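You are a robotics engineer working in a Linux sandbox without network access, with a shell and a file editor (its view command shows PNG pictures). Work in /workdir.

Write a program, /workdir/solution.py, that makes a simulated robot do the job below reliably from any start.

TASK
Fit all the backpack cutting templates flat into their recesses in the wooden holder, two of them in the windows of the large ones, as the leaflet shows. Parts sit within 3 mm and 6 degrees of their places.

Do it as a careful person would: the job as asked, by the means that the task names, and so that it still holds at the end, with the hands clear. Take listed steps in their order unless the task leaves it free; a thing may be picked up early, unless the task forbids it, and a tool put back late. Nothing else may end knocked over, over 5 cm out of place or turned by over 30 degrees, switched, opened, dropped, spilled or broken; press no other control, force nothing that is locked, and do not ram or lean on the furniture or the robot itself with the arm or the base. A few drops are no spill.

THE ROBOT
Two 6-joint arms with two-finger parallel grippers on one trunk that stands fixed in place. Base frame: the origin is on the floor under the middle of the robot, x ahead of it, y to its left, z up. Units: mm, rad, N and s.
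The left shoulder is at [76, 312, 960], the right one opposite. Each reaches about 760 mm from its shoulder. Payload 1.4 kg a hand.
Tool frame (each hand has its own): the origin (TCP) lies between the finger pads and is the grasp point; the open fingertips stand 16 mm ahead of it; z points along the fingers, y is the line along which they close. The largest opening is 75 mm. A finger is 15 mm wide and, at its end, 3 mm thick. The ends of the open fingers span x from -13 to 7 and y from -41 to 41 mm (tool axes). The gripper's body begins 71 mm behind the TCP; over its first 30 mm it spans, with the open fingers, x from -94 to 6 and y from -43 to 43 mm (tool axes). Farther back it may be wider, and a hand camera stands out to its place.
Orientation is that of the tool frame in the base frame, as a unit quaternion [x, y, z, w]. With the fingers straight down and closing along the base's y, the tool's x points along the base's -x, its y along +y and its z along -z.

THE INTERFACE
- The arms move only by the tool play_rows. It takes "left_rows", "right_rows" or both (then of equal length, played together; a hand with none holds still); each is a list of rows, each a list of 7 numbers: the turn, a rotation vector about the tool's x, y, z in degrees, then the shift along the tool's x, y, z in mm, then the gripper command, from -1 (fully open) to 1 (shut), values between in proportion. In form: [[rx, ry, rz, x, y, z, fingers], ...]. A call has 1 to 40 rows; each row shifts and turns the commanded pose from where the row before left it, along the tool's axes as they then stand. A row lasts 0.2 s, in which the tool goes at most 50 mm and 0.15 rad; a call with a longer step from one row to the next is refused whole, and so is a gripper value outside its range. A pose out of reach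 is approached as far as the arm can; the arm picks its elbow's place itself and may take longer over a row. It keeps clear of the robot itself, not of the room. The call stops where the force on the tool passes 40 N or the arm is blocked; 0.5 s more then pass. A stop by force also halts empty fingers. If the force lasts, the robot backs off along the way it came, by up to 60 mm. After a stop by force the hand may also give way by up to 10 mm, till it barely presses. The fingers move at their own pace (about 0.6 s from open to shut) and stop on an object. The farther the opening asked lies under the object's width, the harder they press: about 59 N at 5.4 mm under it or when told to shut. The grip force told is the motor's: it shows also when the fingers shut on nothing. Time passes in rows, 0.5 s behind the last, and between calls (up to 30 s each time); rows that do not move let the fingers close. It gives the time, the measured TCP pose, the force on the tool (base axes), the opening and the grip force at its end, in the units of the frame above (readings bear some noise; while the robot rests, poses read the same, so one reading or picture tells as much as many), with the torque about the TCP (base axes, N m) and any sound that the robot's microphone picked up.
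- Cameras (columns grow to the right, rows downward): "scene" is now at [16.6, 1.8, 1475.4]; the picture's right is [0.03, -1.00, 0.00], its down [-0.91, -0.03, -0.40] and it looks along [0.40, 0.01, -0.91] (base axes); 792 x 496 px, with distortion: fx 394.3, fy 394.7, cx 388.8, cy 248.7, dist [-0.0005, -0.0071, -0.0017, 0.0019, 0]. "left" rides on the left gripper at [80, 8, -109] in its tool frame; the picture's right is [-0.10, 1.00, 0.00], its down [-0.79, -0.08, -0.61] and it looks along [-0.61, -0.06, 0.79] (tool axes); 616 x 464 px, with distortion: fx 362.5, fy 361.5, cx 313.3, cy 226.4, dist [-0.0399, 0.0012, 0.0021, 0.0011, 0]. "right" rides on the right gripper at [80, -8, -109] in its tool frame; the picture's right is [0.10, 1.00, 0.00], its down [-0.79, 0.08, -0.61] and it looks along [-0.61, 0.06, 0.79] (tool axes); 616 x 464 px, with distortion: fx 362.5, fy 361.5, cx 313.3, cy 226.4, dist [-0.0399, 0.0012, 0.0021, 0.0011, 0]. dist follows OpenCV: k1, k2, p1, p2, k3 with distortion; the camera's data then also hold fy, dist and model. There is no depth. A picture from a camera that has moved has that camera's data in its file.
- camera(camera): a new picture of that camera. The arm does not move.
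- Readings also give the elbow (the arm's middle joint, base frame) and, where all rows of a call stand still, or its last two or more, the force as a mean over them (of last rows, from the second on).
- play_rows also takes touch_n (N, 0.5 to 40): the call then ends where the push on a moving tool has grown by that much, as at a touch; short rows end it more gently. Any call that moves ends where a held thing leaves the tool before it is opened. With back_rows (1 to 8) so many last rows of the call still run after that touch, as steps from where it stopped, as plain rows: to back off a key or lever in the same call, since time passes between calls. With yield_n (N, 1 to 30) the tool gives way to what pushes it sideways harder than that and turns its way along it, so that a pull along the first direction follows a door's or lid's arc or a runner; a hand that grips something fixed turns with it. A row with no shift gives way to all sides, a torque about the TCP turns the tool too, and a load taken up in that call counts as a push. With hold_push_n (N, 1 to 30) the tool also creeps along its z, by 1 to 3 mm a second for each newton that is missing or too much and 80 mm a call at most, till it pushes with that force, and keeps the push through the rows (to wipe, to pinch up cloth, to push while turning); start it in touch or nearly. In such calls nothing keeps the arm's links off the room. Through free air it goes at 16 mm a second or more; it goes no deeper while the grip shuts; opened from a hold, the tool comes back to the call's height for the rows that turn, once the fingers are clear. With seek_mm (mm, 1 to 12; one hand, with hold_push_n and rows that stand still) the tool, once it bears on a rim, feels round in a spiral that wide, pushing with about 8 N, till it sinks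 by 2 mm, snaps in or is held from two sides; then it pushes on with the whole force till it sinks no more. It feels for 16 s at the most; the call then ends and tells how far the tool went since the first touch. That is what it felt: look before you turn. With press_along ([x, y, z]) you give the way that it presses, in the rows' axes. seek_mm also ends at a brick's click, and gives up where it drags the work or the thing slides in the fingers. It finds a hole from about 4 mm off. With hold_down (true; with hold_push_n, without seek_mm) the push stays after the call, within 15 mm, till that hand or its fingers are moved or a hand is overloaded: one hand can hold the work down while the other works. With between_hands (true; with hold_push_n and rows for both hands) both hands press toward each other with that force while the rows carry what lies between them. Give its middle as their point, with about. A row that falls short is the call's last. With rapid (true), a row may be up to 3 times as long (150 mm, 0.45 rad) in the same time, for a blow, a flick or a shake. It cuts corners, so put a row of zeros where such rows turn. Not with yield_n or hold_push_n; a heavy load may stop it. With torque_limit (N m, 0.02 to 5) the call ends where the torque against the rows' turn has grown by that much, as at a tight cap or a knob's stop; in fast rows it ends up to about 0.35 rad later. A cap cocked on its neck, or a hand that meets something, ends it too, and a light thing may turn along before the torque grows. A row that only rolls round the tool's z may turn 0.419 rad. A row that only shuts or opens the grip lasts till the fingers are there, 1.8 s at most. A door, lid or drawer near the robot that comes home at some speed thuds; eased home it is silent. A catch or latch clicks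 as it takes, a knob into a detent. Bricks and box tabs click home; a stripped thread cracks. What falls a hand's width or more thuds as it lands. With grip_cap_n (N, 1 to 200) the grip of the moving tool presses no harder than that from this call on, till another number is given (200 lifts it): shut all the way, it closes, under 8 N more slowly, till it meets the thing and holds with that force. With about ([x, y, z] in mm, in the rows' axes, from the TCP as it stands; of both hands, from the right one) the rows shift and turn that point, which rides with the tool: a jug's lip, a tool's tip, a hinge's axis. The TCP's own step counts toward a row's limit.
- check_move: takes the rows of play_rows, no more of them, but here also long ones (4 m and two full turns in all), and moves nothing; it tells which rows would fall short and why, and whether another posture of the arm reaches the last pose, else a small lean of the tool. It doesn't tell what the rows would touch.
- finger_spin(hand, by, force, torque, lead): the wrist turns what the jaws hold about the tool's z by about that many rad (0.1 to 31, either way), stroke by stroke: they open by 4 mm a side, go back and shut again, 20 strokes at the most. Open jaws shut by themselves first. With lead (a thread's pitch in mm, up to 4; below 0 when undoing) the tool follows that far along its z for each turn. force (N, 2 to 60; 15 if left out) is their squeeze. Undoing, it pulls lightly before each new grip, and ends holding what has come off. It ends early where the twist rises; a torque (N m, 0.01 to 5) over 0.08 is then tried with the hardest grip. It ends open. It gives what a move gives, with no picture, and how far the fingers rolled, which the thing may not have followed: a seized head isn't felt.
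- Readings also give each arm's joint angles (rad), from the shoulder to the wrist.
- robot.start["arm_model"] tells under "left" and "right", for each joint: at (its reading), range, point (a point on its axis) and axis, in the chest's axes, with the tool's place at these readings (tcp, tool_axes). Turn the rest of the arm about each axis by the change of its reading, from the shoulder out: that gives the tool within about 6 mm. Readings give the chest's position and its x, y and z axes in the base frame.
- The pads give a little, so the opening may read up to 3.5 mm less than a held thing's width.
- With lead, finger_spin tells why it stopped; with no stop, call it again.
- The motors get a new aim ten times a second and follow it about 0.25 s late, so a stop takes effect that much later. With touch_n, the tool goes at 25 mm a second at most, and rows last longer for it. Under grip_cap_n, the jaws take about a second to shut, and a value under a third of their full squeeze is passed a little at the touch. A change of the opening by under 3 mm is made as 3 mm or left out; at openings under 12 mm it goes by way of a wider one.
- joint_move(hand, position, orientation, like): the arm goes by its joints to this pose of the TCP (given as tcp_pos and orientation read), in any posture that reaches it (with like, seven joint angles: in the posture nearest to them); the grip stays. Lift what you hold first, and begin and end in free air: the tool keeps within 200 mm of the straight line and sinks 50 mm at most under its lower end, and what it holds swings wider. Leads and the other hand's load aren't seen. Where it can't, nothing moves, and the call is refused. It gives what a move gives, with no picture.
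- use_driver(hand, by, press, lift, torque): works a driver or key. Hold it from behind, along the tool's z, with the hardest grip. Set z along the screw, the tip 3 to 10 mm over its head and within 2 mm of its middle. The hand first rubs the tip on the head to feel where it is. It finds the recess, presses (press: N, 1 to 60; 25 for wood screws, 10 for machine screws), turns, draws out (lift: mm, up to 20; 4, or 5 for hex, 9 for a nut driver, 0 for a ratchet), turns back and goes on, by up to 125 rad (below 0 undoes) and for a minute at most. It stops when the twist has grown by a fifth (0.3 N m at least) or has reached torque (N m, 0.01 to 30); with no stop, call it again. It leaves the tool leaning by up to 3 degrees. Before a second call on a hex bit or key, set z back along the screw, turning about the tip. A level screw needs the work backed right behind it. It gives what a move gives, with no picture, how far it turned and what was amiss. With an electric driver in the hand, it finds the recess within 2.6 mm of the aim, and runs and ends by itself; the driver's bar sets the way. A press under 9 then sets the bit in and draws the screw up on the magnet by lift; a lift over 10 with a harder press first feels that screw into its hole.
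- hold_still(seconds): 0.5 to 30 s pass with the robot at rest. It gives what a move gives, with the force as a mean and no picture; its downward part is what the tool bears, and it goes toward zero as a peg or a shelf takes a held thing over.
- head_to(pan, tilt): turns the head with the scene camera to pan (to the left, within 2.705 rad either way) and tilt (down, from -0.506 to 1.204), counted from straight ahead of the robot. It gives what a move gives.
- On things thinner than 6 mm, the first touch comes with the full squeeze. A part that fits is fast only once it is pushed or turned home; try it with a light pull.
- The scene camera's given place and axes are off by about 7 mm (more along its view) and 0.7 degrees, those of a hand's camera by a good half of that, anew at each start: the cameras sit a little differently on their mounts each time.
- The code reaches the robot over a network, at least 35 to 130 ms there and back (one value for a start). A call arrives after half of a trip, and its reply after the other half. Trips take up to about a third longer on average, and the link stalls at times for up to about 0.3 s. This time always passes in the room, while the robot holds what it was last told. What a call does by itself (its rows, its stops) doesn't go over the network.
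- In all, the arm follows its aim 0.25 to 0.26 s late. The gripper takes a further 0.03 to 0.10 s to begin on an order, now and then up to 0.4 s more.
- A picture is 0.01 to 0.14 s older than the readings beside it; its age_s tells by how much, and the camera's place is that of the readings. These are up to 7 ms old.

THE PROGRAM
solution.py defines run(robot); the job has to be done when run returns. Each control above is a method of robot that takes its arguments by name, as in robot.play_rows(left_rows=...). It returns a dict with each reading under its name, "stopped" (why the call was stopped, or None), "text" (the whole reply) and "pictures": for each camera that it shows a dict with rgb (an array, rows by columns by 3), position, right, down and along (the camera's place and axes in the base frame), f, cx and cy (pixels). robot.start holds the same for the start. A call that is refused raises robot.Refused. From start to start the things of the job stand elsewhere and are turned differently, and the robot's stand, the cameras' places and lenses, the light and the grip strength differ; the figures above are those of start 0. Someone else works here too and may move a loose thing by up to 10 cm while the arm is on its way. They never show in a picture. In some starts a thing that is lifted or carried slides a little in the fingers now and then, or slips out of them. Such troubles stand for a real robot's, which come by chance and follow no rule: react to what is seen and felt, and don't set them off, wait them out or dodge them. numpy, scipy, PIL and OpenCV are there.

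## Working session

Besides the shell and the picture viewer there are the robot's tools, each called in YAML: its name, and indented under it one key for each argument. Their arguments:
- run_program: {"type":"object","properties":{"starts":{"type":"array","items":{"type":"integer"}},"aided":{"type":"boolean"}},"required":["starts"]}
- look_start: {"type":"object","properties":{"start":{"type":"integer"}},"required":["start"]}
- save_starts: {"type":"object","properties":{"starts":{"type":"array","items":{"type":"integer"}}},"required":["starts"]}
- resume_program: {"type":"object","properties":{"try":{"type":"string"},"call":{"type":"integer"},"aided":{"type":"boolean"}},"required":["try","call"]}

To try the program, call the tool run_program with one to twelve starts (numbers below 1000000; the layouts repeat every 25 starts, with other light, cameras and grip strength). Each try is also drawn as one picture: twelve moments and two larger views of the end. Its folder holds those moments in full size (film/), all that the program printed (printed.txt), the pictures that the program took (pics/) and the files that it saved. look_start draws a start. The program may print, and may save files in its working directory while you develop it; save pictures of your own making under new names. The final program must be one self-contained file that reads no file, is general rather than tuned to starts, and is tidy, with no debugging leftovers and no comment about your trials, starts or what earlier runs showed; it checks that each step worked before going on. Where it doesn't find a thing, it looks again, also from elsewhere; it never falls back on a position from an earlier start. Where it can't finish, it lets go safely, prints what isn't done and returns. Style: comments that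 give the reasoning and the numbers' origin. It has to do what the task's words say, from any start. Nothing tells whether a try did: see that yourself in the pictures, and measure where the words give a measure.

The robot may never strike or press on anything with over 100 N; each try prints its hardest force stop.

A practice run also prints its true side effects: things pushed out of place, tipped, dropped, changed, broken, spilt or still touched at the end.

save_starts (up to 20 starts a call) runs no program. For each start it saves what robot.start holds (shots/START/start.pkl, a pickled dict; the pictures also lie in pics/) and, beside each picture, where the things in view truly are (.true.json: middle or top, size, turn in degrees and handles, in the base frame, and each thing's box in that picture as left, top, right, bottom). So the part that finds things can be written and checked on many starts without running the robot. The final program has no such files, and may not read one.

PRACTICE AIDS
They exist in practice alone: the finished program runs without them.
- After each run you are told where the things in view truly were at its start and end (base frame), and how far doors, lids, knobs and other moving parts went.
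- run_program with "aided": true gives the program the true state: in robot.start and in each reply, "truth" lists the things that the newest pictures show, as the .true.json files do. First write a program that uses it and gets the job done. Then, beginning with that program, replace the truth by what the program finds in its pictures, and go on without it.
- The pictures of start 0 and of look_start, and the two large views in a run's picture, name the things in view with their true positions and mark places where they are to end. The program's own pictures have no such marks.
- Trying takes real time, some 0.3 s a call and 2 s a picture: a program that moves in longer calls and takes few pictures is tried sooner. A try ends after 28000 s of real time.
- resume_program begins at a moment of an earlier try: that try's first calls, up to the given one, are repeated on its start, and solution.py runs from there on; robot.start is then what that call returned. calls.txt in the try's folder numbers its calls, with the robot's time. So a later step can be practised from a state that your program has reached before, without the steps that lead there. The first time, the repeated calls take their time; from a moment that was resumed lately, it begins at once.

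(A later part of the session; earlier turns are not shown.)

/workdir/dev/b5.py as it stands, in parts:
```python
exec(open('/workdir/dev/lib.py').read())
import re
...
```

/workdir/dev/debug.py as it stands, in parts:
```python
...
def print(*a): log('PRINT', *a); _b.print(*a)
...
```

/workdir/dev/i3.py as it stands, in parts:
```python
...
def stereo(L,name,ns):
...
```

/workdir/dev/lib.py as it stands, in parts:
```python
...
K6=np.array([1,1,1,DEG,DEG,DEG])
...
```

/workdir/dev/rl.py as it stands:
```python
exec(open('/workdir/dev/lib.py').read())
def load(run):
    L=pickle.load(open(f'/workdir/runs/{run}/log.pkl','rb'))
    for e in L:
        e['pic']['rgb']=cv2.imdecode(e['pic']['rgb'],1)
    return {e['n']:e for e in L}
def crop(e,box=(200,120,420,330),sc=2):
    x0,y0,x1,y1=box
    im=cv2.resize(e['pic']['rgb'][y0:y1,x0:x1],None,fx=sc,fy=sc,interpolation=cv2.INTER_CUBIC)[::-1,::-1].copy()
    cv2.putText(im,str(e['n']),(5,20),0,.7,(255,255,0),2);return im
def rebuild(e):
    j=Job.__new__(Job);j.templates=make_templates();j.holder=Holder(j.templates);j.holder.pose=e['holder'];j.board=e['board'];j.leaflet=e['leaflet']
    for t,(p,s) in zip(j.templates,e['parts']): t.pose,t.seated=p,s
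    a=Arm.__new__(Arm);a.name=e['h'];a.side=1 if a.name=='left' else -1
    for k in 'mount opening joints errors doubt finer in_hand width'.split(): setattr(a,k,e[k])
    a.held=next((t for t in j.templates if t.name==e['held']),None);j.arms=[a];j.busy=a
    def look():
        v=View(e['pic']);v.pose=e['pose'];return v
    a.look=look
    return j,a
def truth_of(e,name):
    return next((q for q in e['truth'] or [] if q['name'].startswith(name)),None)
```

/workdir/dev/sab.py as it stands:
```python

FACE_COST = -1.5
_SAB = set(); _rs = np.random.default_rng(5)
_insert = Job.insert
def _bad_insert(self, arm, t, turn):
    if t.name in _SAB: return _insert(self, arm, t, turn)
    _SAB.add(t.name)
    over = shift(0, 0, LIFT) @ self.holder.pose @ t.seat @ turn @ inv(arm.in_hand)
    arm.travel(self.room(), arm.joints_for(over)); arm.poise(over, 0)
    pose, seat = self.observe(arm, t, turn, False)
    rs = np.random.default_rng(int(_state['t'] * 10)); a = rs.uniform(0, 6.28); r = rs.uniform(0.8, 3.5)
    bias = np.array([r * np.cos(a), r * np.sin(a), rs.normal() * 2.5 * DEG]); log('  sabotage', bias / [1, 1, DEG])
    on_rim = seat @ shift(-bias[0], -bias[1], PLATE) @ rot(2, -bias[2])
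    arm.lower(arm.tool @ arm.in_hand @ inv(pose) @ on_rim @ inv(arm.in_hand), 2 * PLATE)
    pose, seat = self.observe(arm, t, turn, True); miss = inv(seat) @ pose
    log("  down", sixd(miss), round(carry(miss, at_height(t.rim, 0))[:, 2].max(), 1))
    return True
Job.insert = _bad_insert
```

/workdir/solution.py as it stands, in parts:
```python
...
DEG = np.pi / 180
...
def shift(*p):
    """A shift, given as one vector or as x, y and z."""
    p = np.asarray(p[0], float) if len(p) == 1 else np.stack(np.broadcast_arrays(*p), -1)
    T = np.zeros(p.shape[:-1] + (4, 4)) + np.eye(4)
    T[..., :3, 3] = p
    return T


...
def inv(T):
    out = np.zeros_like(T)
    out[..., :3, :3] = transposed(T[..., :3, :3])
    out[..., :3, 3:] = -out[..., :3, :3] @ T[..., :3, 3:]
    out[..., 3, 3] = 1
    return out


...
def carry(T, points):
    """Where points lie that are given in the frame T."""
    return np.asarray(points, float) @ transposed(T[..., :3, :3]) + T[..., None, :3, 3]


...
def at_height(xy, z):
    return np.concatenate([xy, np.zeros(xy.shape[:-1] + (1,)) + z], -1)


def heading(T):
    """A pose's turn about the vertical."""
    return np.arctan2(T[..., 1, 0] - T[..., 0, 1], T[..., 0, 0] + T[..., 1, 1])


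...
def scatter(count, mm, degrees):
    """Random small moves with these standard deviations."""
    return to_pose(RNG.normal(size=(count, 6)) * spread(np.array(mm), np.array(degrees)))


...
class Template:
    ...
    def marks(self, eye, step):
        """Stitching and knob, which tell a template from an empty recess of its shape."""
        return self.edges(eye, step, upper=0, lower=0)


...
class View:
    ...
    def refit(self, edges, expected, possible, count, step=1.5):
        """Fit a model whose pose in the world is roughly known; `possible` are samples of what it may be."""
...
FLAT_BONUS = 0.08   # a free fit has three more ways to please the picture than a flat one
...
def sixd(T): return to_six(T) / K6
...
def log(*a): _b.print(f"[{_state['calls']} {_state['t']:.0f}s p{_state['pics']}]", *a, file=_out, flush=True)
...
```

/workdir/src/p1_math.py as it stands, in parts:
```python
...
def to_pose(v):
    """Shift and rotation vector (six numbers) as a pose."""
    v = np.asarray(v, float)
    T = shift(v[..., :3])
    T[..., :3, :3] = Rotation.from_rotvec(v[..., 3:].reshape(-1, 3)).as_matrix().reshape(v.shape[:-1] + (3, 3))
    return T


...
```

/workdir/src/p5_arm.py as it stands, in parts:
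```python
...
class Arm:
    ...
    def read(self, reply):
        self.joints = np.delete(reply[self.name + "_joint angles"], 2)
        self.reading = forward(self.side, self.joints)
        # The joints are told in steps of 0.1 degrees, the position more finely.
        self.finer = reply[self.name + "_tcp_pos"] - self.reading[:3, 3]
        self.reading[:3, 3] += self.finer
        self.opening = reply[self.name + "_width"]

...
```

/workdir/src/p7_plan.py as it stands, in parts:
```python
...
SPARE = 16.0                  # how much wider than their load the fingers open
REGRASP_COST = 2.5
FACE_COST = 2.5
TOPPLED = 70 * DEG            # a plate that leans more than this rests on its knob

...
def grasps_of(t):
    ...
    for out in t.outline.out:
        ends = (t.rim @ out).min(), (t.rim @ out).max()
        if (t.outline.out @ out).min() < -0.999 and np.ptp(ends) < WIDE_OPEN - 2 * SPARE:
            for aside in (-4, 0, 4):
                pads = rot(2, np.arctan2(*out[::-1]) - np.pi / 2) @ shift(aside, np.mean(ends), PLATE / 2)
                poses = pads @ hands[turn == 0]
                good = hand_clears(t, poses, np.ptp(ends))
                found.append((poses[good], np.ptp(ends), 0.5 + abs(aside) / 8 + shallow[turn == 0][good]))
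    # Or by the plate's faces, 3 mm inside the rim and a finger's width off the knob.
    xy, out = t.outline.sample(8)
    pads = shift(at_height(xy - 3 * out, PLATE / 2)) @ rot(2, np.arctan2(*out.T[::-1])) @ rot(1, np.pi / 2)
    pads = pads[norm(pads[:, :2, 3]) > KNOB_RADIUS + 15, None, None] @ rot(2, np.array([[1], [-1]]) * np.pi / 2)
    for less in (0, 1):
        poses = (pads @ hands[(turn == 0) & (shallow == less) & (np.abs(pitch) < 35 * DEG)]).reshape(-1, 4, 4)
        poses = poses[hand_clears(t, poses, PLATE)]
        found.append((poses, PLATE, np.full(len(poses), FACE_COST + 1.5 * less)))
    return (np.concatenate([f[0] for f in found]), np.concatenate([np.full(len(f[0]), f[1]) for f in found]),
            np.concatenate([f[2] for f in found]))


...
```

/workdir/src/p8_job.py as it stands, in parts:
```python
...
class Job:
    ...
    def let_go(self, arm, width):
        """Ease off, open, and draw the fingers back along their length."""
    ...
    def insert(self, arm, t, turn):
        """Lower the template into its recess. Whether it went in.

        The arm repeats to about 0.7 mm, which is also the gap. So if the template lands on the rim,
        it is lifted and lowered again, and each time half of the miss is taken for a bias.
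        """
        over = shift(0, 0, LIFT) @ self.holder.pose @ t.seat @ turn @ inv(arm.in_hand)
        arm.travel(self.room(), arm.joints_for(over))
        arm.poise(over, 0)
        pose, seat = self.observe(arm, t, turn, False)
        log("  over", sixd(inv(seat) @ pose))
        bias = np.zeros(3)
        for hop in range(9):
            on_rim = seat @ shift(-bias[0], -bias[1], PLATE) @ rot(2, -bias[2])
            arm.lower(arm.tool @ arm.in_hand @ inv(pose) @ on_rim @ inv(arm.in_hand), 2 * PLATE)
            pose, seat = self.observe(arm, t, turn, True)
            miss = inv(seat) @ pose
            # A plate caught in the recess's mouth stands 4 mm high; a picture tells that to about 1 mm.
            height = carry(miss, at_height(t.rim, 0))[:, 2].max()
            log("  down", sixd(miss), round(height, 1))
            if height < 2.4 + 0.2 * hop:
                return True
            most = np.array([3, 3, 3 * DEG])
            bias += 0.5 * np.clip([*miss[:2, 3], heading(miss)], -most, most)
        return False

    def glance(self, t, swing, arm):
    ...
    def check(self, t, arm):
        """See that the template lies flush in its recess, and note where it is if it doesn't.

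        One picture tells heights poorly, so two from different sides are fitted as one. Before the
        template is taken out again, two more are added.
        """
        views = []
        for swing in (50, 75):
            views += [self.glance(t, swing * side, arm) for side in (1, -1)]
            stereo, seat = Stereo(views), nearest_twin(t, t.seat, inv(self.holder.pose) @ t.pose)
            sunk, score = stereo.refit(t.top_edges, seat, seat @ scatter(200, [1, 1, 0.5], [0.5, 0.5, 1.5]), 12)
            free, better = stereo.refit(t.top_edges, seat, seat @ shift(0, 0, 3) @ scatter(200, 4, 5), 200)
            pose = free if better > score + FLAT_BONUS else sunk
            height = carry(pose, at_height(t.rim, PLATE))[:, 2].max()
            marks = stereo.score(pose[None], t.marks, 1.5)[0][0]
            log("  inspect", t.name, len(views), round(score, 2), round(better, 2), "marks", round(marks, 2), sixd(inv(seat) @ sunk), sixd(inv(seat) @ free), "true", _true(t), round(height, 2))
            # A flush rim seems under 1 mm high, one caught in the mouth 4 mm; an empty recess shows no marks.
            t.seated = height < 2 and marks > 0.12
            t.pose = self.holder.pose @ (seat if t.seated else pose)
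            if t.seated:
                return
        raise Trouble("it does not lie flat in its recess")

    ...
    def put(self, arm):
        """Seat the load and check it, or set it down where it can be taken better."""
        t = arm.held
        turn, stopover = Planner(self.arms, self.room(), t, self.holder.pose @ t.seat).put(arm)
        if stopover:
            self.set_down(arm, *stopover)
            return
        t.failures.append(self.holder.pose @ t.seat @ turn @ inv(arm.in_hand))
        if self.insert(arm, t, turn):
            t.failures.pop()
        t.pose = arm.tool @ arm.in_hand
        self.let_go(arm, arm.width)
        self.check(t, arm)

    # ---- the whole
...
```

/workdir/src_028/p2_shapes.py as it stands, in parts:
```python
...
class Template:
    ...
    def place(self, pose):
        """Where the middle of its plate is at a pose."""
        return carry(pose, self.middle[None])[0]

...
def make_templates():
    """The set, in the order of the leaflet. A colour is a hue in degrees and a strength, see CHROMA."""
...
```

```bash
cd /workdir; ls -la /tmp/down.txt; head -3 /tmp/down.txt; cat dev/d2.py | head -30; cat > dev/d3.py <<'E'
import numpy as np
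R=[l.split() for l in open('/tmp/down.txt')]
A=np.array([[float(x) for x in r[4:]] for r in R]); names=np.array([r[2] for r in R])
z,h,tz,tt=A[:,2],A[:,6],A[:,7]-792,A[:,8]
flat=(tz==0)&(tt<=1); print(len(A),flat.sum())
for nm,m in (('flat',flat),('792 tilt2+',(tz==0)&(tt>1)),('793',tz==1),('794',tz==2),('795',tz==3),('796+',tz>=4),('below',tz<0)):
    if m.sum(): print(nm,m.sum(),'z',np.percentile(z[m],[0,5,25,50,75,95,100]).round(1),'h',np.percentile(h[m],[0,5,25,50,75,95,100]).round(1))
for lim in (1.0,1.2,1.4,1.6,1.8): print('z<',lim,[(round((z[m]<lim).mean(),2)) for m in (flat,tz==1,tz==2,tz>=3)])
for lim in (1.8,2.0,2.4): print('h<',lim,[(round((h[m]<lim).mean(),2)) for m in (flat,tz==1,tz==2,tz>=3)])
for n in np.unique(names):
    m=flat&(names==n); print(n,m.sum(),np.percentile(z[m],[0,25,50,75,95,100]).round(1))
E
python dev/d3.py
```

```text
-rw-r--r-- 1 agent agent 60506 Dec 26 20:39 /tmp/down.txt
018_start50 35 front_panel right -3.08  0.52  3.76  0.37  2.05  2.12 5.0 796.0 3
018_start50 36 front_panel right -0.03 -0.49  0.53 -0.03  0.23 -0.2  0.7 792.0 0
018_start50 42 back_panel left  0.81 -0.87  3.41  0.19 -0.63 -0.51 4.0 796.0 1
exec(open('/workdir/dev/rl.py').read())
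L=load('029_start60'); ims=[]
for n in (166,167,168,188,190,212):
    e=L[n]; j,a=rebuild(e); v=a.hide_hand(a.look()); t=a.held
    ims.append(crop(e,(190,130,430,330),3))
mont(ims,3,'/workdir/v/d2.png')
757 324
flat 324 z [-2.1 -0.6 -0.   0.3  0.6  1.2  3.7] h [-1.3 -0.5  0.2  0.6  0.9  1.6  5.2]
792 tilt2+ 10 z [-3.  -1.9  0.   0.4  0.6  1.1  1.4] h [-2.  -1.2  0.4  0.7  1.   1.4  1.6]
793 19 z [0.1 0.1 0.6 1.2 1.4 1.7 2.1] h [0.3 0.5 1.  1.5 1.8 2.  2.5]
794 24 z [0.8 1.3 1.9 2.2 2.4 3.5 4.3] h [1.2 1.5 2.3 2.6 3.3 4.6 4.7]
795 41 z [1.8 2.  2.5 2.8 3.1 3.7 3.8] h [1.9 2.3 2.8 3.2 3.6 4.1 4.6]
796+ 339 z [1.6 3.  3.8 4.5 5.3 6.3 7.4] h [1.9 3.2 4.1 4.8 5.8 6.6 7.7]
z< 1.0 [np.float64(0.92), np.float64(0.42), np.float64(0.04), np.float64(0.0)]
z< 1.2 [np.float64(0.95), np.float64(0.47), np.float64(0.04), np.float64(0.0)]
z< 1.4 [np.float64(0.97), np.float64(0.84), np.float64(0.08), np.float64(0.0)]
z< 1.6 [np.float64(0.98), np.float64(0.89), np.float64(0.12), np.float64(0.0)]
z< 1.8 [np.float64(0.98), np.float64(0.95), np.float64(0.21), np.float64(0.0)]
h< 1.8 [np.float64(0.96), np.float64(0.63), np.float64(0.08), np.float64(0.0)]
h< 2.0 [np.float64(0.97), np.float64(0.84), np.float64(0.12), np.float64(0.01)]
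h< 2.4 [np.float64(0.99), np.float64(0.95), np.float64(0.33), np.float64(0.01)]
back_panel 31 [0.2 0.4 0.4 0.6 0.8 0.9]
bag_floor 27 [-0.2  0.3  0.6  0.9  1.   1.1]
front_panel 33 [-0.   0.2  0.3  0.4  0.6  0.6]
front_pocket 33 [-0.6 -0.1  0.1  0.3  0.7  0.7]
handle 27 [-1.3 -0.3 -0.   0.3  1.   1.1]
lash_patch 31 [-0.7 -0.2  0.1  0.6  1.1  3.7]
left_gusset 41 [-0.4  0.2  0.6  0.9  1.6  2.2]
left_strap 26 [-0.4 -0.   0.2  0.8  1.3  1.6]
right_gusset 31 [-0.7  0.4  0.6  1.   1.5  1.8]
right_strap 19 [-2.1 -0.4 -0.1  0.2  1.4  3. ]
side_pocket 25 [-1.4 -0.6 -0.2  0.1  0.7  0.9]
```

```bash
cd /workdir; awk '/p12[0-9]\]|p13[0-9]\]|p14[0-9]\]/' runs/029_start60/out.txt | cut -c1-190 | grep -v "holder\|poise" | head -70
```

```text
[384 954s p121]   inspect right strap 2 0.77 0.77 marks 0.81 [-0.46  0.24  0.51 -0.12 -0.07 -0.16] [-0.42  0.23  0.52 -0.1  -0.32 -0.17] true ([457.0, -244.0, 792.0], -90.0, 0) 0.64
[384 954s p121]   cost 1.4
[384 954s p121] pick handle right 0 pitch 0 12.0 0
[386 960s p122]   again 0.73 [-1.32  1.41  4.94 -0.05 -0.07  0.37] 0 False
[389 965s p122]   MOVED play_rows handle template [356. 136. 780.] 134.0 0 -> [354. 136. 780.] 134.0 0
[389 965s p122]   grip [-1.22  1.08 -0.91  0.09  0.13  0.15] 11.2
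[391 967s p123]   held [0.59, 0.58] [-0.14  0.16  0.25 -0.09 -0.07 -0.37] 11.2
[394 975s p124]   held [0.59, 0.63] [-0.69  0.23  0.58  0.45  1.35  0.13] 11.2
[394 975s p124]   sabotage [2.24 0.05 2.11]
[396 979s p124]   read [-0.9   0.9   1.82  0.3   0.48 -0.37]
[397 979s p125]   held [0.58, 0.58] [-0.06 -0.05  0.25 -0.01  0.17 -0.38] 11.2
[397 979s p125]   down [-1.45 -0.22  4.94 -0.26  0.83 -2.12] 5.4
[399 982s p125]   MOVED play_rows handle template [ 374. -202.  797.] -92.0 1 -> [ 374. -200.  794.] -91.0 4
[404 991s p127]   inspect handle 2 0.53 0.78 marks 0.83 [-0.59 -0.68  0.62  0.4  -0.05 -0.16] [-0.69  0.03  2.32  2.81  2.86 -0.83] true ([374.0, -200.0, 794.0], -91.0, 4) 4.14
[408 1003s p129]   inspect handle 4 0.67 0.77 marks 0.83 [-0.76 -0.4   1.86  0.83  1.63 -0.22] [-0.65  0.    2.26  2.82  2.92 -0.95] true ([374.0, -200.0, 794.0], -91.0, 4) 4.11
[408 1003s p129] 
[408 1003s p129] PRINT handle: it does not lie flat in its recess
[408 1003s p129]   cost 0.5
[408 1003s p129] pick handle right 0 pitch 0 12.0 4
[410 1007s p130]   again 0.6 [ 0.69  2.17 -1.48  0.07  0.41 -0.05] 0.64 [ 1.7   3.06  0.89  3.4  -0.85  0.38]
[415 1020s p130]   grip [-2.19  0.83 -0.48 -0.21 -0.16  0.34] 11.4
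[417 1023s p131]   held [0.56, 0.56] [ 0.24 -0.04 -0.26  0.4  -0.58 -0.82] 11.4
[420 1026s p132]   held [0.6, 0.6] [ 0.09  0.18  0.15  0.41 -0.24 -0.01] 11.2
[420 1026s p132]   over [-1.55 -1.88 32.88 -0.11  0.02 -0.04]
[422 1031s p132]   read [ 1.38 -0.94  2.55  0.29  0.03 -0.36]
[423 1031s p133]   held [0.64, 0.64] [ 0.29  0.03  0.61 -0.16  0.08 -0.55] 11.2
[423 1031s p133]   down [ 1.13  1.26  4.31  0.15  0.08 -0.25] 4.4
[425 1035s p133]   read [ 1.66 -1.83  1.38  0.18 -0.02 -0.42]
[426 1035s p134]   held [0.59, 0.62] [ 0.15  0.11  0.54 -0.26  0.22 -0.13] 11.2
[426 1035s p134]   down [ 0.45  1.7   4.95 -0.18  0.36  0.42] 5.2
[428 1040s p134]   read [ 1.97 -0.45  3.68  0.08 -0.07 -0.34]
[429 1040s p135]   held [0.62, 0.62] [ 0.1   0.14  0.3   0.09 -0.36 -1.44] 11.2
[429 1040s p135]   down [ 0.61  0.03  2.64  0.32 -0.31 -1.16] 2.8
[431 1045s p135]   read [ 1.44 -0.41  3.58  0.11 -0.02 -0.18]
[432 1045s p136]   MOVED camera right gusset template [ 456. -206.  792.] -91.0 0 -> [ 457. -204.  792.] -90.0 0
[432 1045s p136]   held [0.6, 0.61] [ 0.13  0.24  0.09  0.16 -0.15 -0.91] 11.2
[432 1045s p136]   down [ 0.21 -0.35  2.52  0.16 -0.1  -0.16] 2.6
[439 1060s p138]   inspect handle 2 0.55 0.79 marks 0.79 [ 1.13 -0.82  1.07  0.07 -0.1  -0.3 ] [ 1.33  0.11  2.69  3.03 -3.17  1.25] true ([374.0, -199.0, 794.0], -88.0, 4) 4.7
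[443 1072s p140]   inspect handle 4 0.54 0.73 marks 0.76 [ 1.06 -0.75  1.33  0.35 -0.51  0.18] [ 1.3   0.04  2.6   2.89 -3.78  1.6 ] true ([374.0, -199.0, 794.0], -88.0, 4) 4.95
[443 1072s p140] 
[443 1072s p140] PRINT handle: it does not lie flat in its recess
[443 1072s p140]   cost 0.5
[443 1072s p140] pick handle right 0 pitch 0 12.0 5
[445 1075s p141]   again 0.68 [ 1.39  2.35 -0.09  0.14  1.97 -1.22] 0.69 [ 1.04  2.02 -0.84 -2.32  3.33 -1.76]
[448 1081s p141]   grip [-1.01  0.11 -1.03 -0.05 -0.04  0.02] 11.0
[450 1083s p142]   held [0.55, 0.59] [ 1.38  0.89  0.06  0.59 -0.67 -0.3 ] 11.0
[453 1087s p143]   held [0.55, 0.63] [ 0.4   0.05 -0.44  2.12 -2.1   1.24] 11.0
[453 1087s p143]   over [-1.24 -2.46 32.14  1.5  -1.95  1.06]
[455 1092s p143]   read [ 1.8  -0.33  2.07  0.04 -0.15 -0.2 ]
[456 1092s p144]   held [0.66, 0.67] [-0.18 -0.11 -0.31  0.27 -0.55 -1.17] 11.0
[456 1092s p144]   down [ 1.51  0.37  3.78  0.33 -0.44 -1.  ] 4.1
[457 1095s p144]   MOVED play_rows left strap template [455.  65. 793.] -90.0 1 -> [457.  64. 792.] -89.0 0
[458 1097s p144]   read [ 2.    0.65  3.65 -0.38  0.02 -0.12]
[459 1097s p145]   held [0.6, 0.6] [-0.37  0.25  0.57  0.07 -0.14 -1.74] 11.0
[459 1097s p145]   down [ 0.89 -0.04  2.56 -0.28 -0.18 -1.01] 2.7
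[461 1101s p145]   read [ 2.92  0.9   2.92 -0.16  0.06 -0.26]
[462 1101s p146]   held [0.64, 0.66] [ 0.32 -0.17 -0.22  0.19 -0.93  0.7 ] 11.2
[462 1101s p146]   down [ 2.56  0.26  3.05  0.11 -1.12  2.  ] 3.7
[464 1106s p146]   read [ 2.71  1.06  3.86 -0.22 -0.1  -0.1 ]
[465 1106s p147]   held [0.61, 0.61] [-0.02  0.07  0.21 -0.08 -0.04 -0.55] 11.2
[465 1106s p147]   down [-0.33 -0.58  1.85 -0.3  -0.05 -0.5 ] 1.9
[472 1121s p149]   inspect handle 2 0.56 0.79 marks 0.8 [ 0.92 -0.76  1.19  0.3  -0.09 -0.39] [ 1.29  0.09  2.64  2.92 -3.34  1.13] true ([374.0, -199.0, 794.0], -89.0, 4) 4.72
```

```bash
cd /workdir; export OMP_NUM_THREADS=1 OPENBLAS_NUM_THREADS=1; cat > dev/d4.py <<'E'
exec(open('/workdir/dev/lib.py').read())
TT={t.name.replace(' ','_'):t for t in make_templates()}
R=[l.split() for l in open('/tmp/down.txt')]
A=np.array([[float(x) for x in r[4:]] for r in R]); names=np.array([r[2] for r in R])
mid=np.array([TT[n].place(to_pose(a[:6]*K6))[2]-3 for n,a in zip(names,A)])
z,h,tz,tt=A[:,2],A[:,6],A[:,7]-792,A[:,8]
flat=(tz==0)&(tt<=1)
for nm,v in (('z',z),('mid',mid),('h',h),('mix',(mid+h)/2)):
    for q in (90,95,97):
        lim=np.percentile(v[flat],q); print(nm,q,round(lim,2),[round((v[m]<lim).mean(),2) for m in (tz==1,tz==2,tz>=3)])
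for r,m_ in zip(R,mid):
    if float(r[11])==792 and float(r[12])<=1 and m_>1.4: print(*r,round(m_,1))
E
python dev/d4.py
```

```text
z 90 0.94 [np.float64(0.42), np.float64(0.04), np.float64(0.0)]
z 95 1.17 [np.float64(0.42), np.float64(0.04), np.float64(0.0)]
z 97 1.39 [np.float64(0.74), np.float64(0.08), np.float64(0.0)]
mid 90 0.96 [np.float64(0.37), np.float64(0.04), np.float64(0.0)]
mid 95 1.15 [np.float64(0.42), np.float64(0.04), np.float64(0.0)]
mid 97 1.39 [np.float64(0.79), np.float64(0.08), np.float64(0.0)]
h 90 1.3 [np.float64(0.37), np.float64(0.04), np.float64(0.0)]
h 95 1.58 [np.float64(0.63), np.float64(0.08), np.float64(0.0)]
h 97 1.83 [np.float64(0.84), np.float64(0.12), np.float64(0.0)]
mix 90 1.14 [np.float64(0.37), np.float64(0.04), np.float64(0.0)]
mix 95 1.35 [np.float64(0.47), np.float64(0.04), np.float64(0.0)]
mix 97 1.59 [np.float64(0.79), np.float64(0.08), np.float64(0.0)]
018_start51 65 left_gusset left -0.42 -0.08 1.56 0.14 -0.97 0.04 2.0 792.0 0 1.6
018_start51 73 right_gusset left 0.44 -0.79 1.84 0.13 0.08 0.28 2.0 792.0 1 1.8
018_start63 103 right_strap right 0.88 -1.33 2.95 -2.05 -0.84 0.76 5.2 792.0 1 3.3
018_start66 71 left_gusset left 0.75 -0.56 2.15 0.25 0.02 -0.12 2.3 792.0 1 2.2
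024_start73 63 left_gusset left 0.29 -0.59 1.85 0.48 0.71 -0.24 2.3 792.0 0 1.8
026_start100 46 lash_patch right 0.47 0.85 3.74 0.6 0.11 0.1 3.9 792.0 0 3.7
026_start101 69 right_gusset left 0.26 0.7 1.41 0.13 0.22 -0.08 1.6 792.0 1 1.4
026_start108 58 left_gusset right 0.07 -0.49 1.62 -0.48 0.15 -0.25 2.0 792.0 1 1.6
026_start108 67 right_gusset right 0.29 -0.11 1.6 -0.29 -0.54 0.73 1.9 792.0 0 1.6
029_start72 107 left_strap left 0.28 -0.45 1.56 0.13 1.17 -0.05 1.8 792.0 1 1.6
```

```bash
cd /workdir; python - <<'E'
p='src/p8_job.py'; s=open(p).read()
def rep(a,b):
    global s
    assert s.count(a)==1,a
    s=s.replace(a,b)
rep('''        """Lower the template into its recess. Whether it went in.

        The arm repeats to about 0.7 mm, which is also the gap. So if the template lands on the rim,
        it is lifted and lowered again, and each time half of the miss is taken for a bias.
''','''        """Lower the template into its recess, till it is seen sunk.

        The arm repeats to about 0.7 mm, which is also the gap. So if the template lands on the rim,
        it is lifted and lowered again, and each time half of the miss is taken for a bias.
''')
rep('''            # A plate caught in the recess's mouth stands 4 mm high; a picture tells that to about 1 mm.
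            height = carry(miss, at_height(t.rim, 0))[:, 2].max()
            log("  down", sixd(miss), round(height, 1))
            if height < 2.4 + 0.2 * hop:
                return True
            most = np.array([3, 3, 3 * DEG])
            bias += 0.5 * np.clip([*miss[:2, 3], heading(miss)], -most, most)
        return False
''','''            log("  down", sixd(miss), round(miss[2, 3], 1))
            # A plate with one end caught in the recess's mouth stands 2 mm high in the middle. A picture
            # tells that to about 0.6 mm, so the limit is eased with each try.
            if miss[2, 3] < 1.3 + 0.12 * hop:
                return
            most = np.array([3, 3, 3 * DEG])
            bias += 0.5 * np.clip([*miss[:2, 3], heading(miss)], -most, most)
''')
rep('''            free, better = stereo.refit(t.top_edges, seat, seat @ shift(0, 0, 3) @ scatter(200, 4, 5), 200)
            pose = free if better > score + FLAT_BONUS else sunk
''','''            askew = seat @ shift(0, 0, 3) @ scatter(400, 4, [10, 10, 5])
            free, better = stereo.refit(t.top_edges, seat, askew, 400)
            pose = free if better > score + FLAT_BONUS else sunk
''')
rep('''            # A flush rim seems under 1 mm high, one caught in the mouth 4 mm; an empty recess shows no marks.
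            t.seated = height < 2 and marks > 0.12
''','''            # A flush rim seems under 1 mm high, one caught in the mouth 4 mm. A true fit meets over half of
            # the edges and a chance fit under a third, and an empty recess shows no marks.
            t.seated = height < 2 and score > 0.4 and marks > 0.2
''')
rep('''        t.failures.append(self.holder.pose @ t.seat @ turn @ inv(arm.in_hand))
        if self.insert(arm, t, turn):
            t.failures.pop()
        t.pose = arm.tool @ arm.in_hand
        self.let_go(arm, arm.width)
        self.check(t, arm)
''','''        t.failures.append(self.holder.pose @ t.seat @ turn @ inv(arm.in_hand))
        self.insert(arm, t, turn)
        t.pose = arm.tool @ arm.in_hand
        self.let_go(arm, arm.width)
        self.check(t, arm)
        t.failures.pop()
''')
open(p,'w').write(s)
p='src/p7_plan.py'; s=open(p).read()
rep('''REGRASP_COST = 2.5
FACE_COST = 2.5
''','''REGRASP_COST = 2.5
''')
rep('''    # Or by the plate's faces, 3 mm inside the rim and a finger's width off the knob.
''','''    # Or by the plate's faces, 3 mm inside the rim and a finger's width off the knob. This is the last
    # choice, since the camera then sees the plate edge-on.
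''')
rep("np.full(len(poses), FACE_COST + 1.5 * less)","np.full(len(poses), 4 + 1.5 * less)")
open(p,'w').write(s)
E
sed -i '/^FACE_COST/d' dev/sab.py; sh mk.sh; cat dev/sab.py >> solution.py; python -m py_compile solution.py
```

```text
(no output)
```

run_program:
  starts: [75,76,83,84,85,95,98]
  aided: true

```text
start 75: the program ran to its end; ended at 1505 s after 601 calls; force stops 0; side effects: none; picture: runs/030_start75/film.png
truly, at the start (base frame, mm): back panel template middle [514.0, 192.0, 780.0], turned 90.0 degrees; front panel template middle [514.0, -272.0, 780.0], turned -96.0 degrees; left gusset template middle [519.0, -358.0, 780.0], turned 90.0 degrees; right gusset template middle [495.0, 307.0, 780.0], turned 70.0 degrees; left strap template middle [588.0, 375.0, 762.0], turned 83.0 degrees; right strap template middle [515.0, -418.0, 780.0], turned 90.0 degrees; bag floor template middle [366.0, 303.0, 780.0], turned 28.0 degrees; side pocket template middle [342.0, -225.0, 770.0], turned 90.0 degrees; handle template middle [398.0, 211.0, 780.0], turned 96.0 degrees; front pocket template middle [367.0, -354.0, 780.0], turned 155.0 degrees; lash patch template middle [416.0, -430.0, 780.0], turned 170.0 degrees
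truly, at the end (base frame, mm): back panel template middle [508.0, 8.0, 792.0], turned -89.0 degrees; front panel template middle [508.0, -89.0, 792.0], turned -90.0 degrees; left gusset template middle [508.0, 74.0, 792.0], turned -90.0 degrees; right gusset template middle [507.0, -154.0, 792.0], turned -90.0 degrees; left strap template middle [507.0, 114.0, 792.0], turned -89.0 degrees; right strap template middle [506.0, -194.0, 792.0], turned -90.0 degrees; bag floor template middle [424.0, -40.0, 792.0], turned -90.0 degrees; side pocket template middle [425.0, 65.0, 792.0], turned -90.0 degrees; handle template middle [425.0, -150.0, 792.0], turned 90.0 degrees; front pocket template middle [489.0, -89.0, 792.0], turned -89.0 degrees; lash patch template middle [529.0, 8.0, 792.0], turned -179.0 degrees
front panel: it does not lie flat in its recess
back panel: it does not lie flat in its recess
lash patch: it does not lie flat in its recess
left gusset: it does not lie flat in its recess
right gusset: it does not lie flat in its recess
left strap: it does not lie flat in its recess
handle: it does not lie flat in its recess
side pocket: it is no longer there
bag floor: it lies otherwise than thought
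bag floor: it does not lie flat in its recess
All templates are in place.

start 76: the program ran to its end; ended at 1252 s after 513 calls; force stops 0; side effects: none; picture: runs/030_start76/film.png
truly, at the start (base frame, mm): back panel template middle [464.0, 292.0, 780.0], turned 90.0 degrees; front panel template middle [464.0, -172.0, 780.0], turned -96.0 degrees; left gusset template middle [469.0, -258.0, 780.0], turned 90.0 degrees; right gusset template middle [467.0, 378.0, 780.0], turned -85.0 degrees; left strap template middle [353.0, 490.0, 762.0], turned 67.0 degrees; right strap template middle [476.0, -347.0, 778.0], turned -164.0 degrees; bag floor template middle [350.0, 395.0, 780.0], turned 90.0 degrees; side pocket template middle [283.0, -67.0, 769.0], turned -172.0 degrees; handle template middle [356.0, 305.0, 780.0], turned -10.0 degrees; front pocket template middle [350.0, -240.0, 780.0], turned 180.0 degrees; lash patch template middle [377.0, -314.0, 780.0], turned -25.0 degrees; template holder middle [432.0, 60.0, 777.0], turned -90.0 degrees; grey project board middle [418.0, 60.0, 759.0], turned -90.0 degrees; leaflet middle [631.0, 25.0, 883.0], turned -90.0 degrees
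truly, at the end (base frame, mm): back panel template middle [458.0, 107.0, 792.0], turned -90.0 degrees; front panel template middle [458.0, 12.0, 792.0], turned -90.0 degrees; left gusset template middle [458.0, 174.0, 792.0], turned -90.0 degrees; right gusset template middle [456.0, -55.0, 792.0], turned -90.0 degrees; left strap template middle [457.0, 214.0, 792.0], turned -89.0 degrees; right strap template middle [456.0, -94.0, 792.0], turned -90.0 degrees; bag floor template middle [375.0, 60.0, 792.0], turned -90.0 degrees; side pocket template middle [375.0, 164.0, 792.0], turned -90.0 degrees; handle template middle [374.0, -50.0, 792.0], turned 90.0 degrees; front pocket template middle [439.0, 12.0, 792.0], turned -89.0 degrees; lash patch template middle [479.0, 107.0, 792.0], turned 89.0 degrees
back panel: it does not lie flat in its recess
left gusset: it does not lie flat in its recess
right gusset: it does not lie flat in its recess
left strap: it does not lie flat in its recess
right strap: it does not lie flat in its recess
bag floor: it does not lie flat in its recess
All templates are in place.

start 83: the program ran to its end; ended at 1663 s after 633 calls; force stops 0; side effects: none; picture: runs/030_start83/film.png
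truly, at the start (base frame, mm): back panel template middle [514.0, 142.0, 780.0], turned 90.0 degrees; front panel template middle [514.0, -322.0, 780.0], turned -96.0 degrees; left gusset template middle [519.0, -408.0, 780.0], turned 90.0 degrees; right gusset template middle [517.0, 228.0, 780.0], turned -85.0 degrees; left strap template middle [546.0, 370.0, 762.0], turned -136.0 degrees; right strap template middle [515.0, -468.0, 780.0], turned 90.0 degrees; bag floor template middle [400.0, 245.0, 780.0], turned 90.0 degrees; side pocket template middle [400.0, -315.0, 780.0], turned 0.0 degrees; handle template middle [339.0, 92.0, 759.0], turned -91.0 degrees; front pocket template middle [400.0, -390.0, 780.0], turned 180.0 degrees; lash patch template middle [359.0, -480.0, 780.0], turned -13.0 degrees
truly, at the end (base frame, mm): back panel template middle [508.0, -42.0, 792.0], turned -90.0 degrees; front panel template middle [508.0, -139.0, 792.0], turned -90.0 degrees; left gusset template middle [508.0, 24.0, 792.0], turned -90.0 degrees; right gusset template middle [507.0, -205.0, 792.0], turned -91.0 degrees; left strap template middle [507.0, 64.0, 792.0], turned -89.0 degrees; right strap template middle [506.0, -244.0, 792.0], turned -90.0 degrees; bag floor template middle [424.0, -90.0, 792.0], turned -90.0 degrees; side pocket template middle [425.0, 14.0, 792.0], turned -90.0 degrees; handle template middle [424.0, -200.0, 792.0], turned 90.0 degrees; front pocket template middle [489.0, -139.0, 792.0], turned -90.0 degrees; lash patch template middle [528.0, -43.0, 792.0], turned 0.0 degrees
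front panel: it does not lie flat in its recess
back panel: it does not lie flat in its recess
lash patch: it does not lie flat in its recess
lash patch: it is no longer there
front pocket: it does not lie flat in its recess
left gusset: it does not lie flat in its recess
right gusset: it does not lie flat in its recess
left strap: it does not lie flat in its recess
handle: it does not lie flat in its recess
bag floor: it does not lie flat in its recess
All templates are in place.

start 84: the program ran to its end; ended at 2711 s after 1061 calls; force stops 0; side effects: none; picture: runs/030_start84/film.png
truly, at the start (base frame, mm): back panel template middle [614.0, 142.0, 780.0], turned 90.0 degrees; front panel template middle [614.0, -322.0, 780.0], turned -96.0 degrees; left gusset template middle [460.0, -407.0, 780.0], turned -3.0 degrees; right gusset template middle [617.0, 228.0, 780.0], turned -85.0 degrees; left strap template middle [487.0, 349.0, 771.0], turned 161.0 degrees; right strap template middle [630.0, -481.0, 780.0], turned 24.0 degrees; bag floor template middle [500.0, 245.0, 780.0], turned 90.0 degrees; side pocket template middle [446.0, -199.0, 773.0], turned -61.0 degrees; handle template middle [435.0, 149.0, 765.0], turned 109.0 degrees; front pocket template middle [524.0, -360.0, 780.0], turned -85.0 degrees; lash patch template middle [442.0, -478.0, 767.0], turned -57.0 degrees; template holder middle [582.0, -90.0, 777.0], turned -90.0 degrees; grey project board middle [568.0, -90.0, 759.0], turned -90.0 degrees
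truly, at the end (base frame, mm): back panel template middle [609.0, -43.0, 792.0], turned -90.0 degrees; front panel template middle [609.0, -139.0, 792.0], turned -90.0 degrees; left gusset template middle [608.0, 24.0, 792.0], turned -89.0 degrees; right gusset template middle [608.0, -206.0, 792.0], turned -89.0 degrees; left strap template middle [608.0, 63.0, 792.0], turned -89.0 degrees; right strap template middle [607.0, -245.0, 792.0], turned -89.0 degrees; bag floor template middle [525.0, -91.0, 792.0], turned -89.0 degrees; side pocket template middle [526.0, 10.0, 796.0], turned -90.0 degrees; handle template middle [525.0, -201.0, 792.0], turned 91.0 degrees; front pocket template middle [591.0, -139.0, 792.0], turned -89.0 degrees; lash patch template middle [630.0, -43.0, 792.0], turned 91.0 degrees
front panel: the right arm was stopped: stopped in row 8 (right hand): the held thing left the tool; the commanded pose is now the measured one
front panel: it does not lie flat in its recess
back panel: it does not lie flat in its recess
left gusset: it does not lie flat in its recess
right gusset: it does not lie flat in its recess
left strap: it does not lie flat in its recess
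right strap: the right arm falls short of its aim
right strap: the right arm falls short of its aim
handle: it does not lie flat in its recess
handle: the fingers missed it
side pocket: it does not lie flat in its recess
side pocket: it is no longer there
side pocket: it is nowhere to be seen
bag floor: it lies otherwise than thought
bag floor: it does not lie flat in its recess
side pocket: it is nowhere to be seen
side pocket: it is nowhere to be seen
Not in place: side pocket

start 85: the program ran to its end; ended at 1255 s after 481 calls; force stops 0; side effects: none; picture: runs/030_start85/film.png
truly, at the start (base frame, mm): back panel template middle [464.0, 142.0, 780.0], turned 90.0 degrees; front panel template middle [464.0, -322.0, 780.0], turned -96.0 degrees; left gusset template middle [469.0, -408.0, 780.0], turned 90.0 degrees; right gusset template middle [482.0, 229.0, 780.0], turned -104.0 degrees; left strap template middle [400.0, 348.0, 762.0], turned 49.0 degrees; right strap template middle [465.0, -468.0, 780.0], turned 90.0 degrees; bag floor template middle [350.0, 245.0, 780.0], turned 90.0 degrees; side pocket template middle [342.0, -325.0, 780.0], turned 54.0 degrees; handle template middle [356.0, 136.0, 780.0], turned 134.0 degrees; front pocket template middle [350.0, -390.0, 780.0], turned 180.0 degrees; lash patch template middle [324.0, -526.0, 760.0], turned 19.0 degrees
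truly, at the end (base frame, mm): back panel template middle [458.0, -42.0, 792.0], turned -90.0 degrees; front panel template middle [458.0, -138.0, 792.0], turned -91.0 degrees; left gusset template middle [458.0, 25.0, 792.0], turned -90.0 degrees; right gusset template middle [456.0, -205.0, 792.0], turned -90.0 degrees; left strap template middle [457.0, 64.0, 792.0], turned -89.0 degrees; right strap template middle [456.0, -244.0, 792.0], turned -90.0 degrees; bag floor template middle [374.0, -90.0, 792.0], turned -90.0 degrees; side pocket template middle [375.0, 15.0, 792.0], turned -90.0 degrees; handle template middle [374.0, -201.0, 792.0], turned -90.0 degrees; front pocket template middle [439.0, -137.0, 792.0], turned -92.0 degrees; lash patch template middle [479.0, -42.0, 792.0], turned -178.0 degrees
left gusset: it does not lie flat in its recess
left strap: it does not lie flat in its recess
right strap: it does not lie flat in its recess
bag floor: it does not lie flat in its recess
All templates are in place.

start 95: the program ran to its end; ended at 1236 s after 461 calls; force stops 0; side effects: none; picture: runs/030_start95/film.png
truly, at the start (base frame, mm): back panel template middle [514.0, 242.0, 780.0], turned 90.0 degrees; front panel template middle [514.0, -222.0, 780.0], turned -96.0 degrees; left gusset template middle [519.0, -308.0, 780.0], turned 90.0 degrees; right gusset template middle [517.0, 328.0, 780.0], turned -85.0 degrees; left strap template middle [527.0, 442.0, 762.0], turned -58.0 degrees; right strap template middle [519.0, -388.0, 780.0], turned 13.0 degrees; bag floor template middle [400.0, 345.0, 780.0], turned 90.0 degrees; side pocket template middle [347.0, -186.0, 773.0], turned -50.0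 degrees; handle template middle [330.0, 234.0, 759.0], turned -95.0 degrees; front pocket template middle [364.0, -268.0, 780.0], turned -49.0 degrees; lash patch template middle [365.0, -388.0, 780.0], turned 82.0 degrees; template holder middle [482.0, 10.0, 777.0], turned -90.0 degrees; grey project board middle [468.0, 10.0, 759.0], turned -90.0 degrees
truly, at the end (base frame, mm): back panel template middle [508.0, 58.0, 792.0], turned -91.0 degrees; front panel template middle [508.0, -38.0, 792.0], turned -89.0 degrees; left gusset template middle [508.0, 124.0, 792.0], turned -90.0 degrees; right gusset template middle [506.0, -105.0, 792.0], turned -90.0 degrees; left strap template middle [507.0, 164.0, 792.0], turned -90.0 degrees; right strap template middle [506.0, -144.0, 792.0], turned -90.0 degrees; bag floor template middle [424.0, 9.0, 792.0], turned -90.0 degrees; side pocket template middle [425.0, 114.0, 792.0], turned -90.0 degrees; handle template middle [424.0, -100.0, 792.0], turned 90.0 degrees; front pocket template middle [489.0, -38.0, 792.0], turned -91.0 degrees; lash patch template middle [529.0, 57.0, 792.0], turned 89.0 degrees
back panel: it does not lie flat in its recess
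right gusset: it does not lie flat in its recess
bag floor: it does not lie flat in its recess
All templates are in place.

start 98: the program ran to its end; ended at 1483 s after 594 calls; force stops 0; side effects: none; picture: runs/030_start98/film.png
truly, at the start (base frame, mm): back panel template middle [514.0, 292.0, 780.0], turned 90.0 degrees; front panel template middle [514.0, -172.0, 780.0], turned -96.0 degrees; left gusset template middle [519.0, -258.0, 780.0], turned 90.0 degrees; right gusset template middle [517.0, 378.0, 780.0], turned -85.0 degrees; left strap template middle [537.0, 508.0, 762.0], turned 131.0 degrees; right strap template middle [515.0, -318.0, 780.0], turned 90.0 degrees; bag floor template middle [369.0, 402.0, 780.0], turned 122.0 degrees; side pocket template middle [400.0, -165.0, 780.0], turned 0.0 degrees; handle template middle [360.0, 267.0, 780.0], turned -72.0 degrees; front pocket template middle [400.0, -240.0, 780.0], turned 180.0 degrees; lash patch template middle [340.0, -343.0, 767.0], turned -26.0 degrees; template holder middle [482.0, 60.0, 777.0], turned -90.0 degrees; grey project board middle [468.0, 60.0, 759.0], turned -90.0 degrees
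truly, at the end (base frame, mm): back panel template middle [509.0, 107.0, 792.0], turned -90.0 degrees; front panel template middle [509.0, 12.0, 792.0], turned -90.0 degrees; left gusset template middle [508.0, 174.0, 792.0], turned -90.0 degrees; right gusset template middle [507.0, -55.0, 792.0], turned -90.0 degrees; left strap template middle [508.0, 213.0, 792.0], turned -90.0 degrees; right strap template middle [506.0, -94.0, 792.0], turned -90.0 degrees; bag floor template middle [425.0, 60.0, 792.0], turned -90.0 degrees; side pocket template middle [426.0, 164.0, 792.0], turned -90.0 degrees; handle template middle [425.0, -51.0, 792.0], turned 90.0 degrees; front pocket template middle [490.0, 12.0, 792.0], turned -91.0 degrees; lash patch template middle [531.0, 107.0, 792.0], turned -180.0 degrees
front panel: it does not lie flat in its recess
lash patch: it does not lie flat in its recess
left gusset: it does not lie flat in its recess
right gusset: the left arm falls short of its aim
left strap: it does not lie flat in its recess
right strap: it does not lie flat in its recess
handle: the left arm falls short of its aim
handle: the left arm falls short of its aim
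bag floor: it does not lie flat in its recess
All templates are in place.
```

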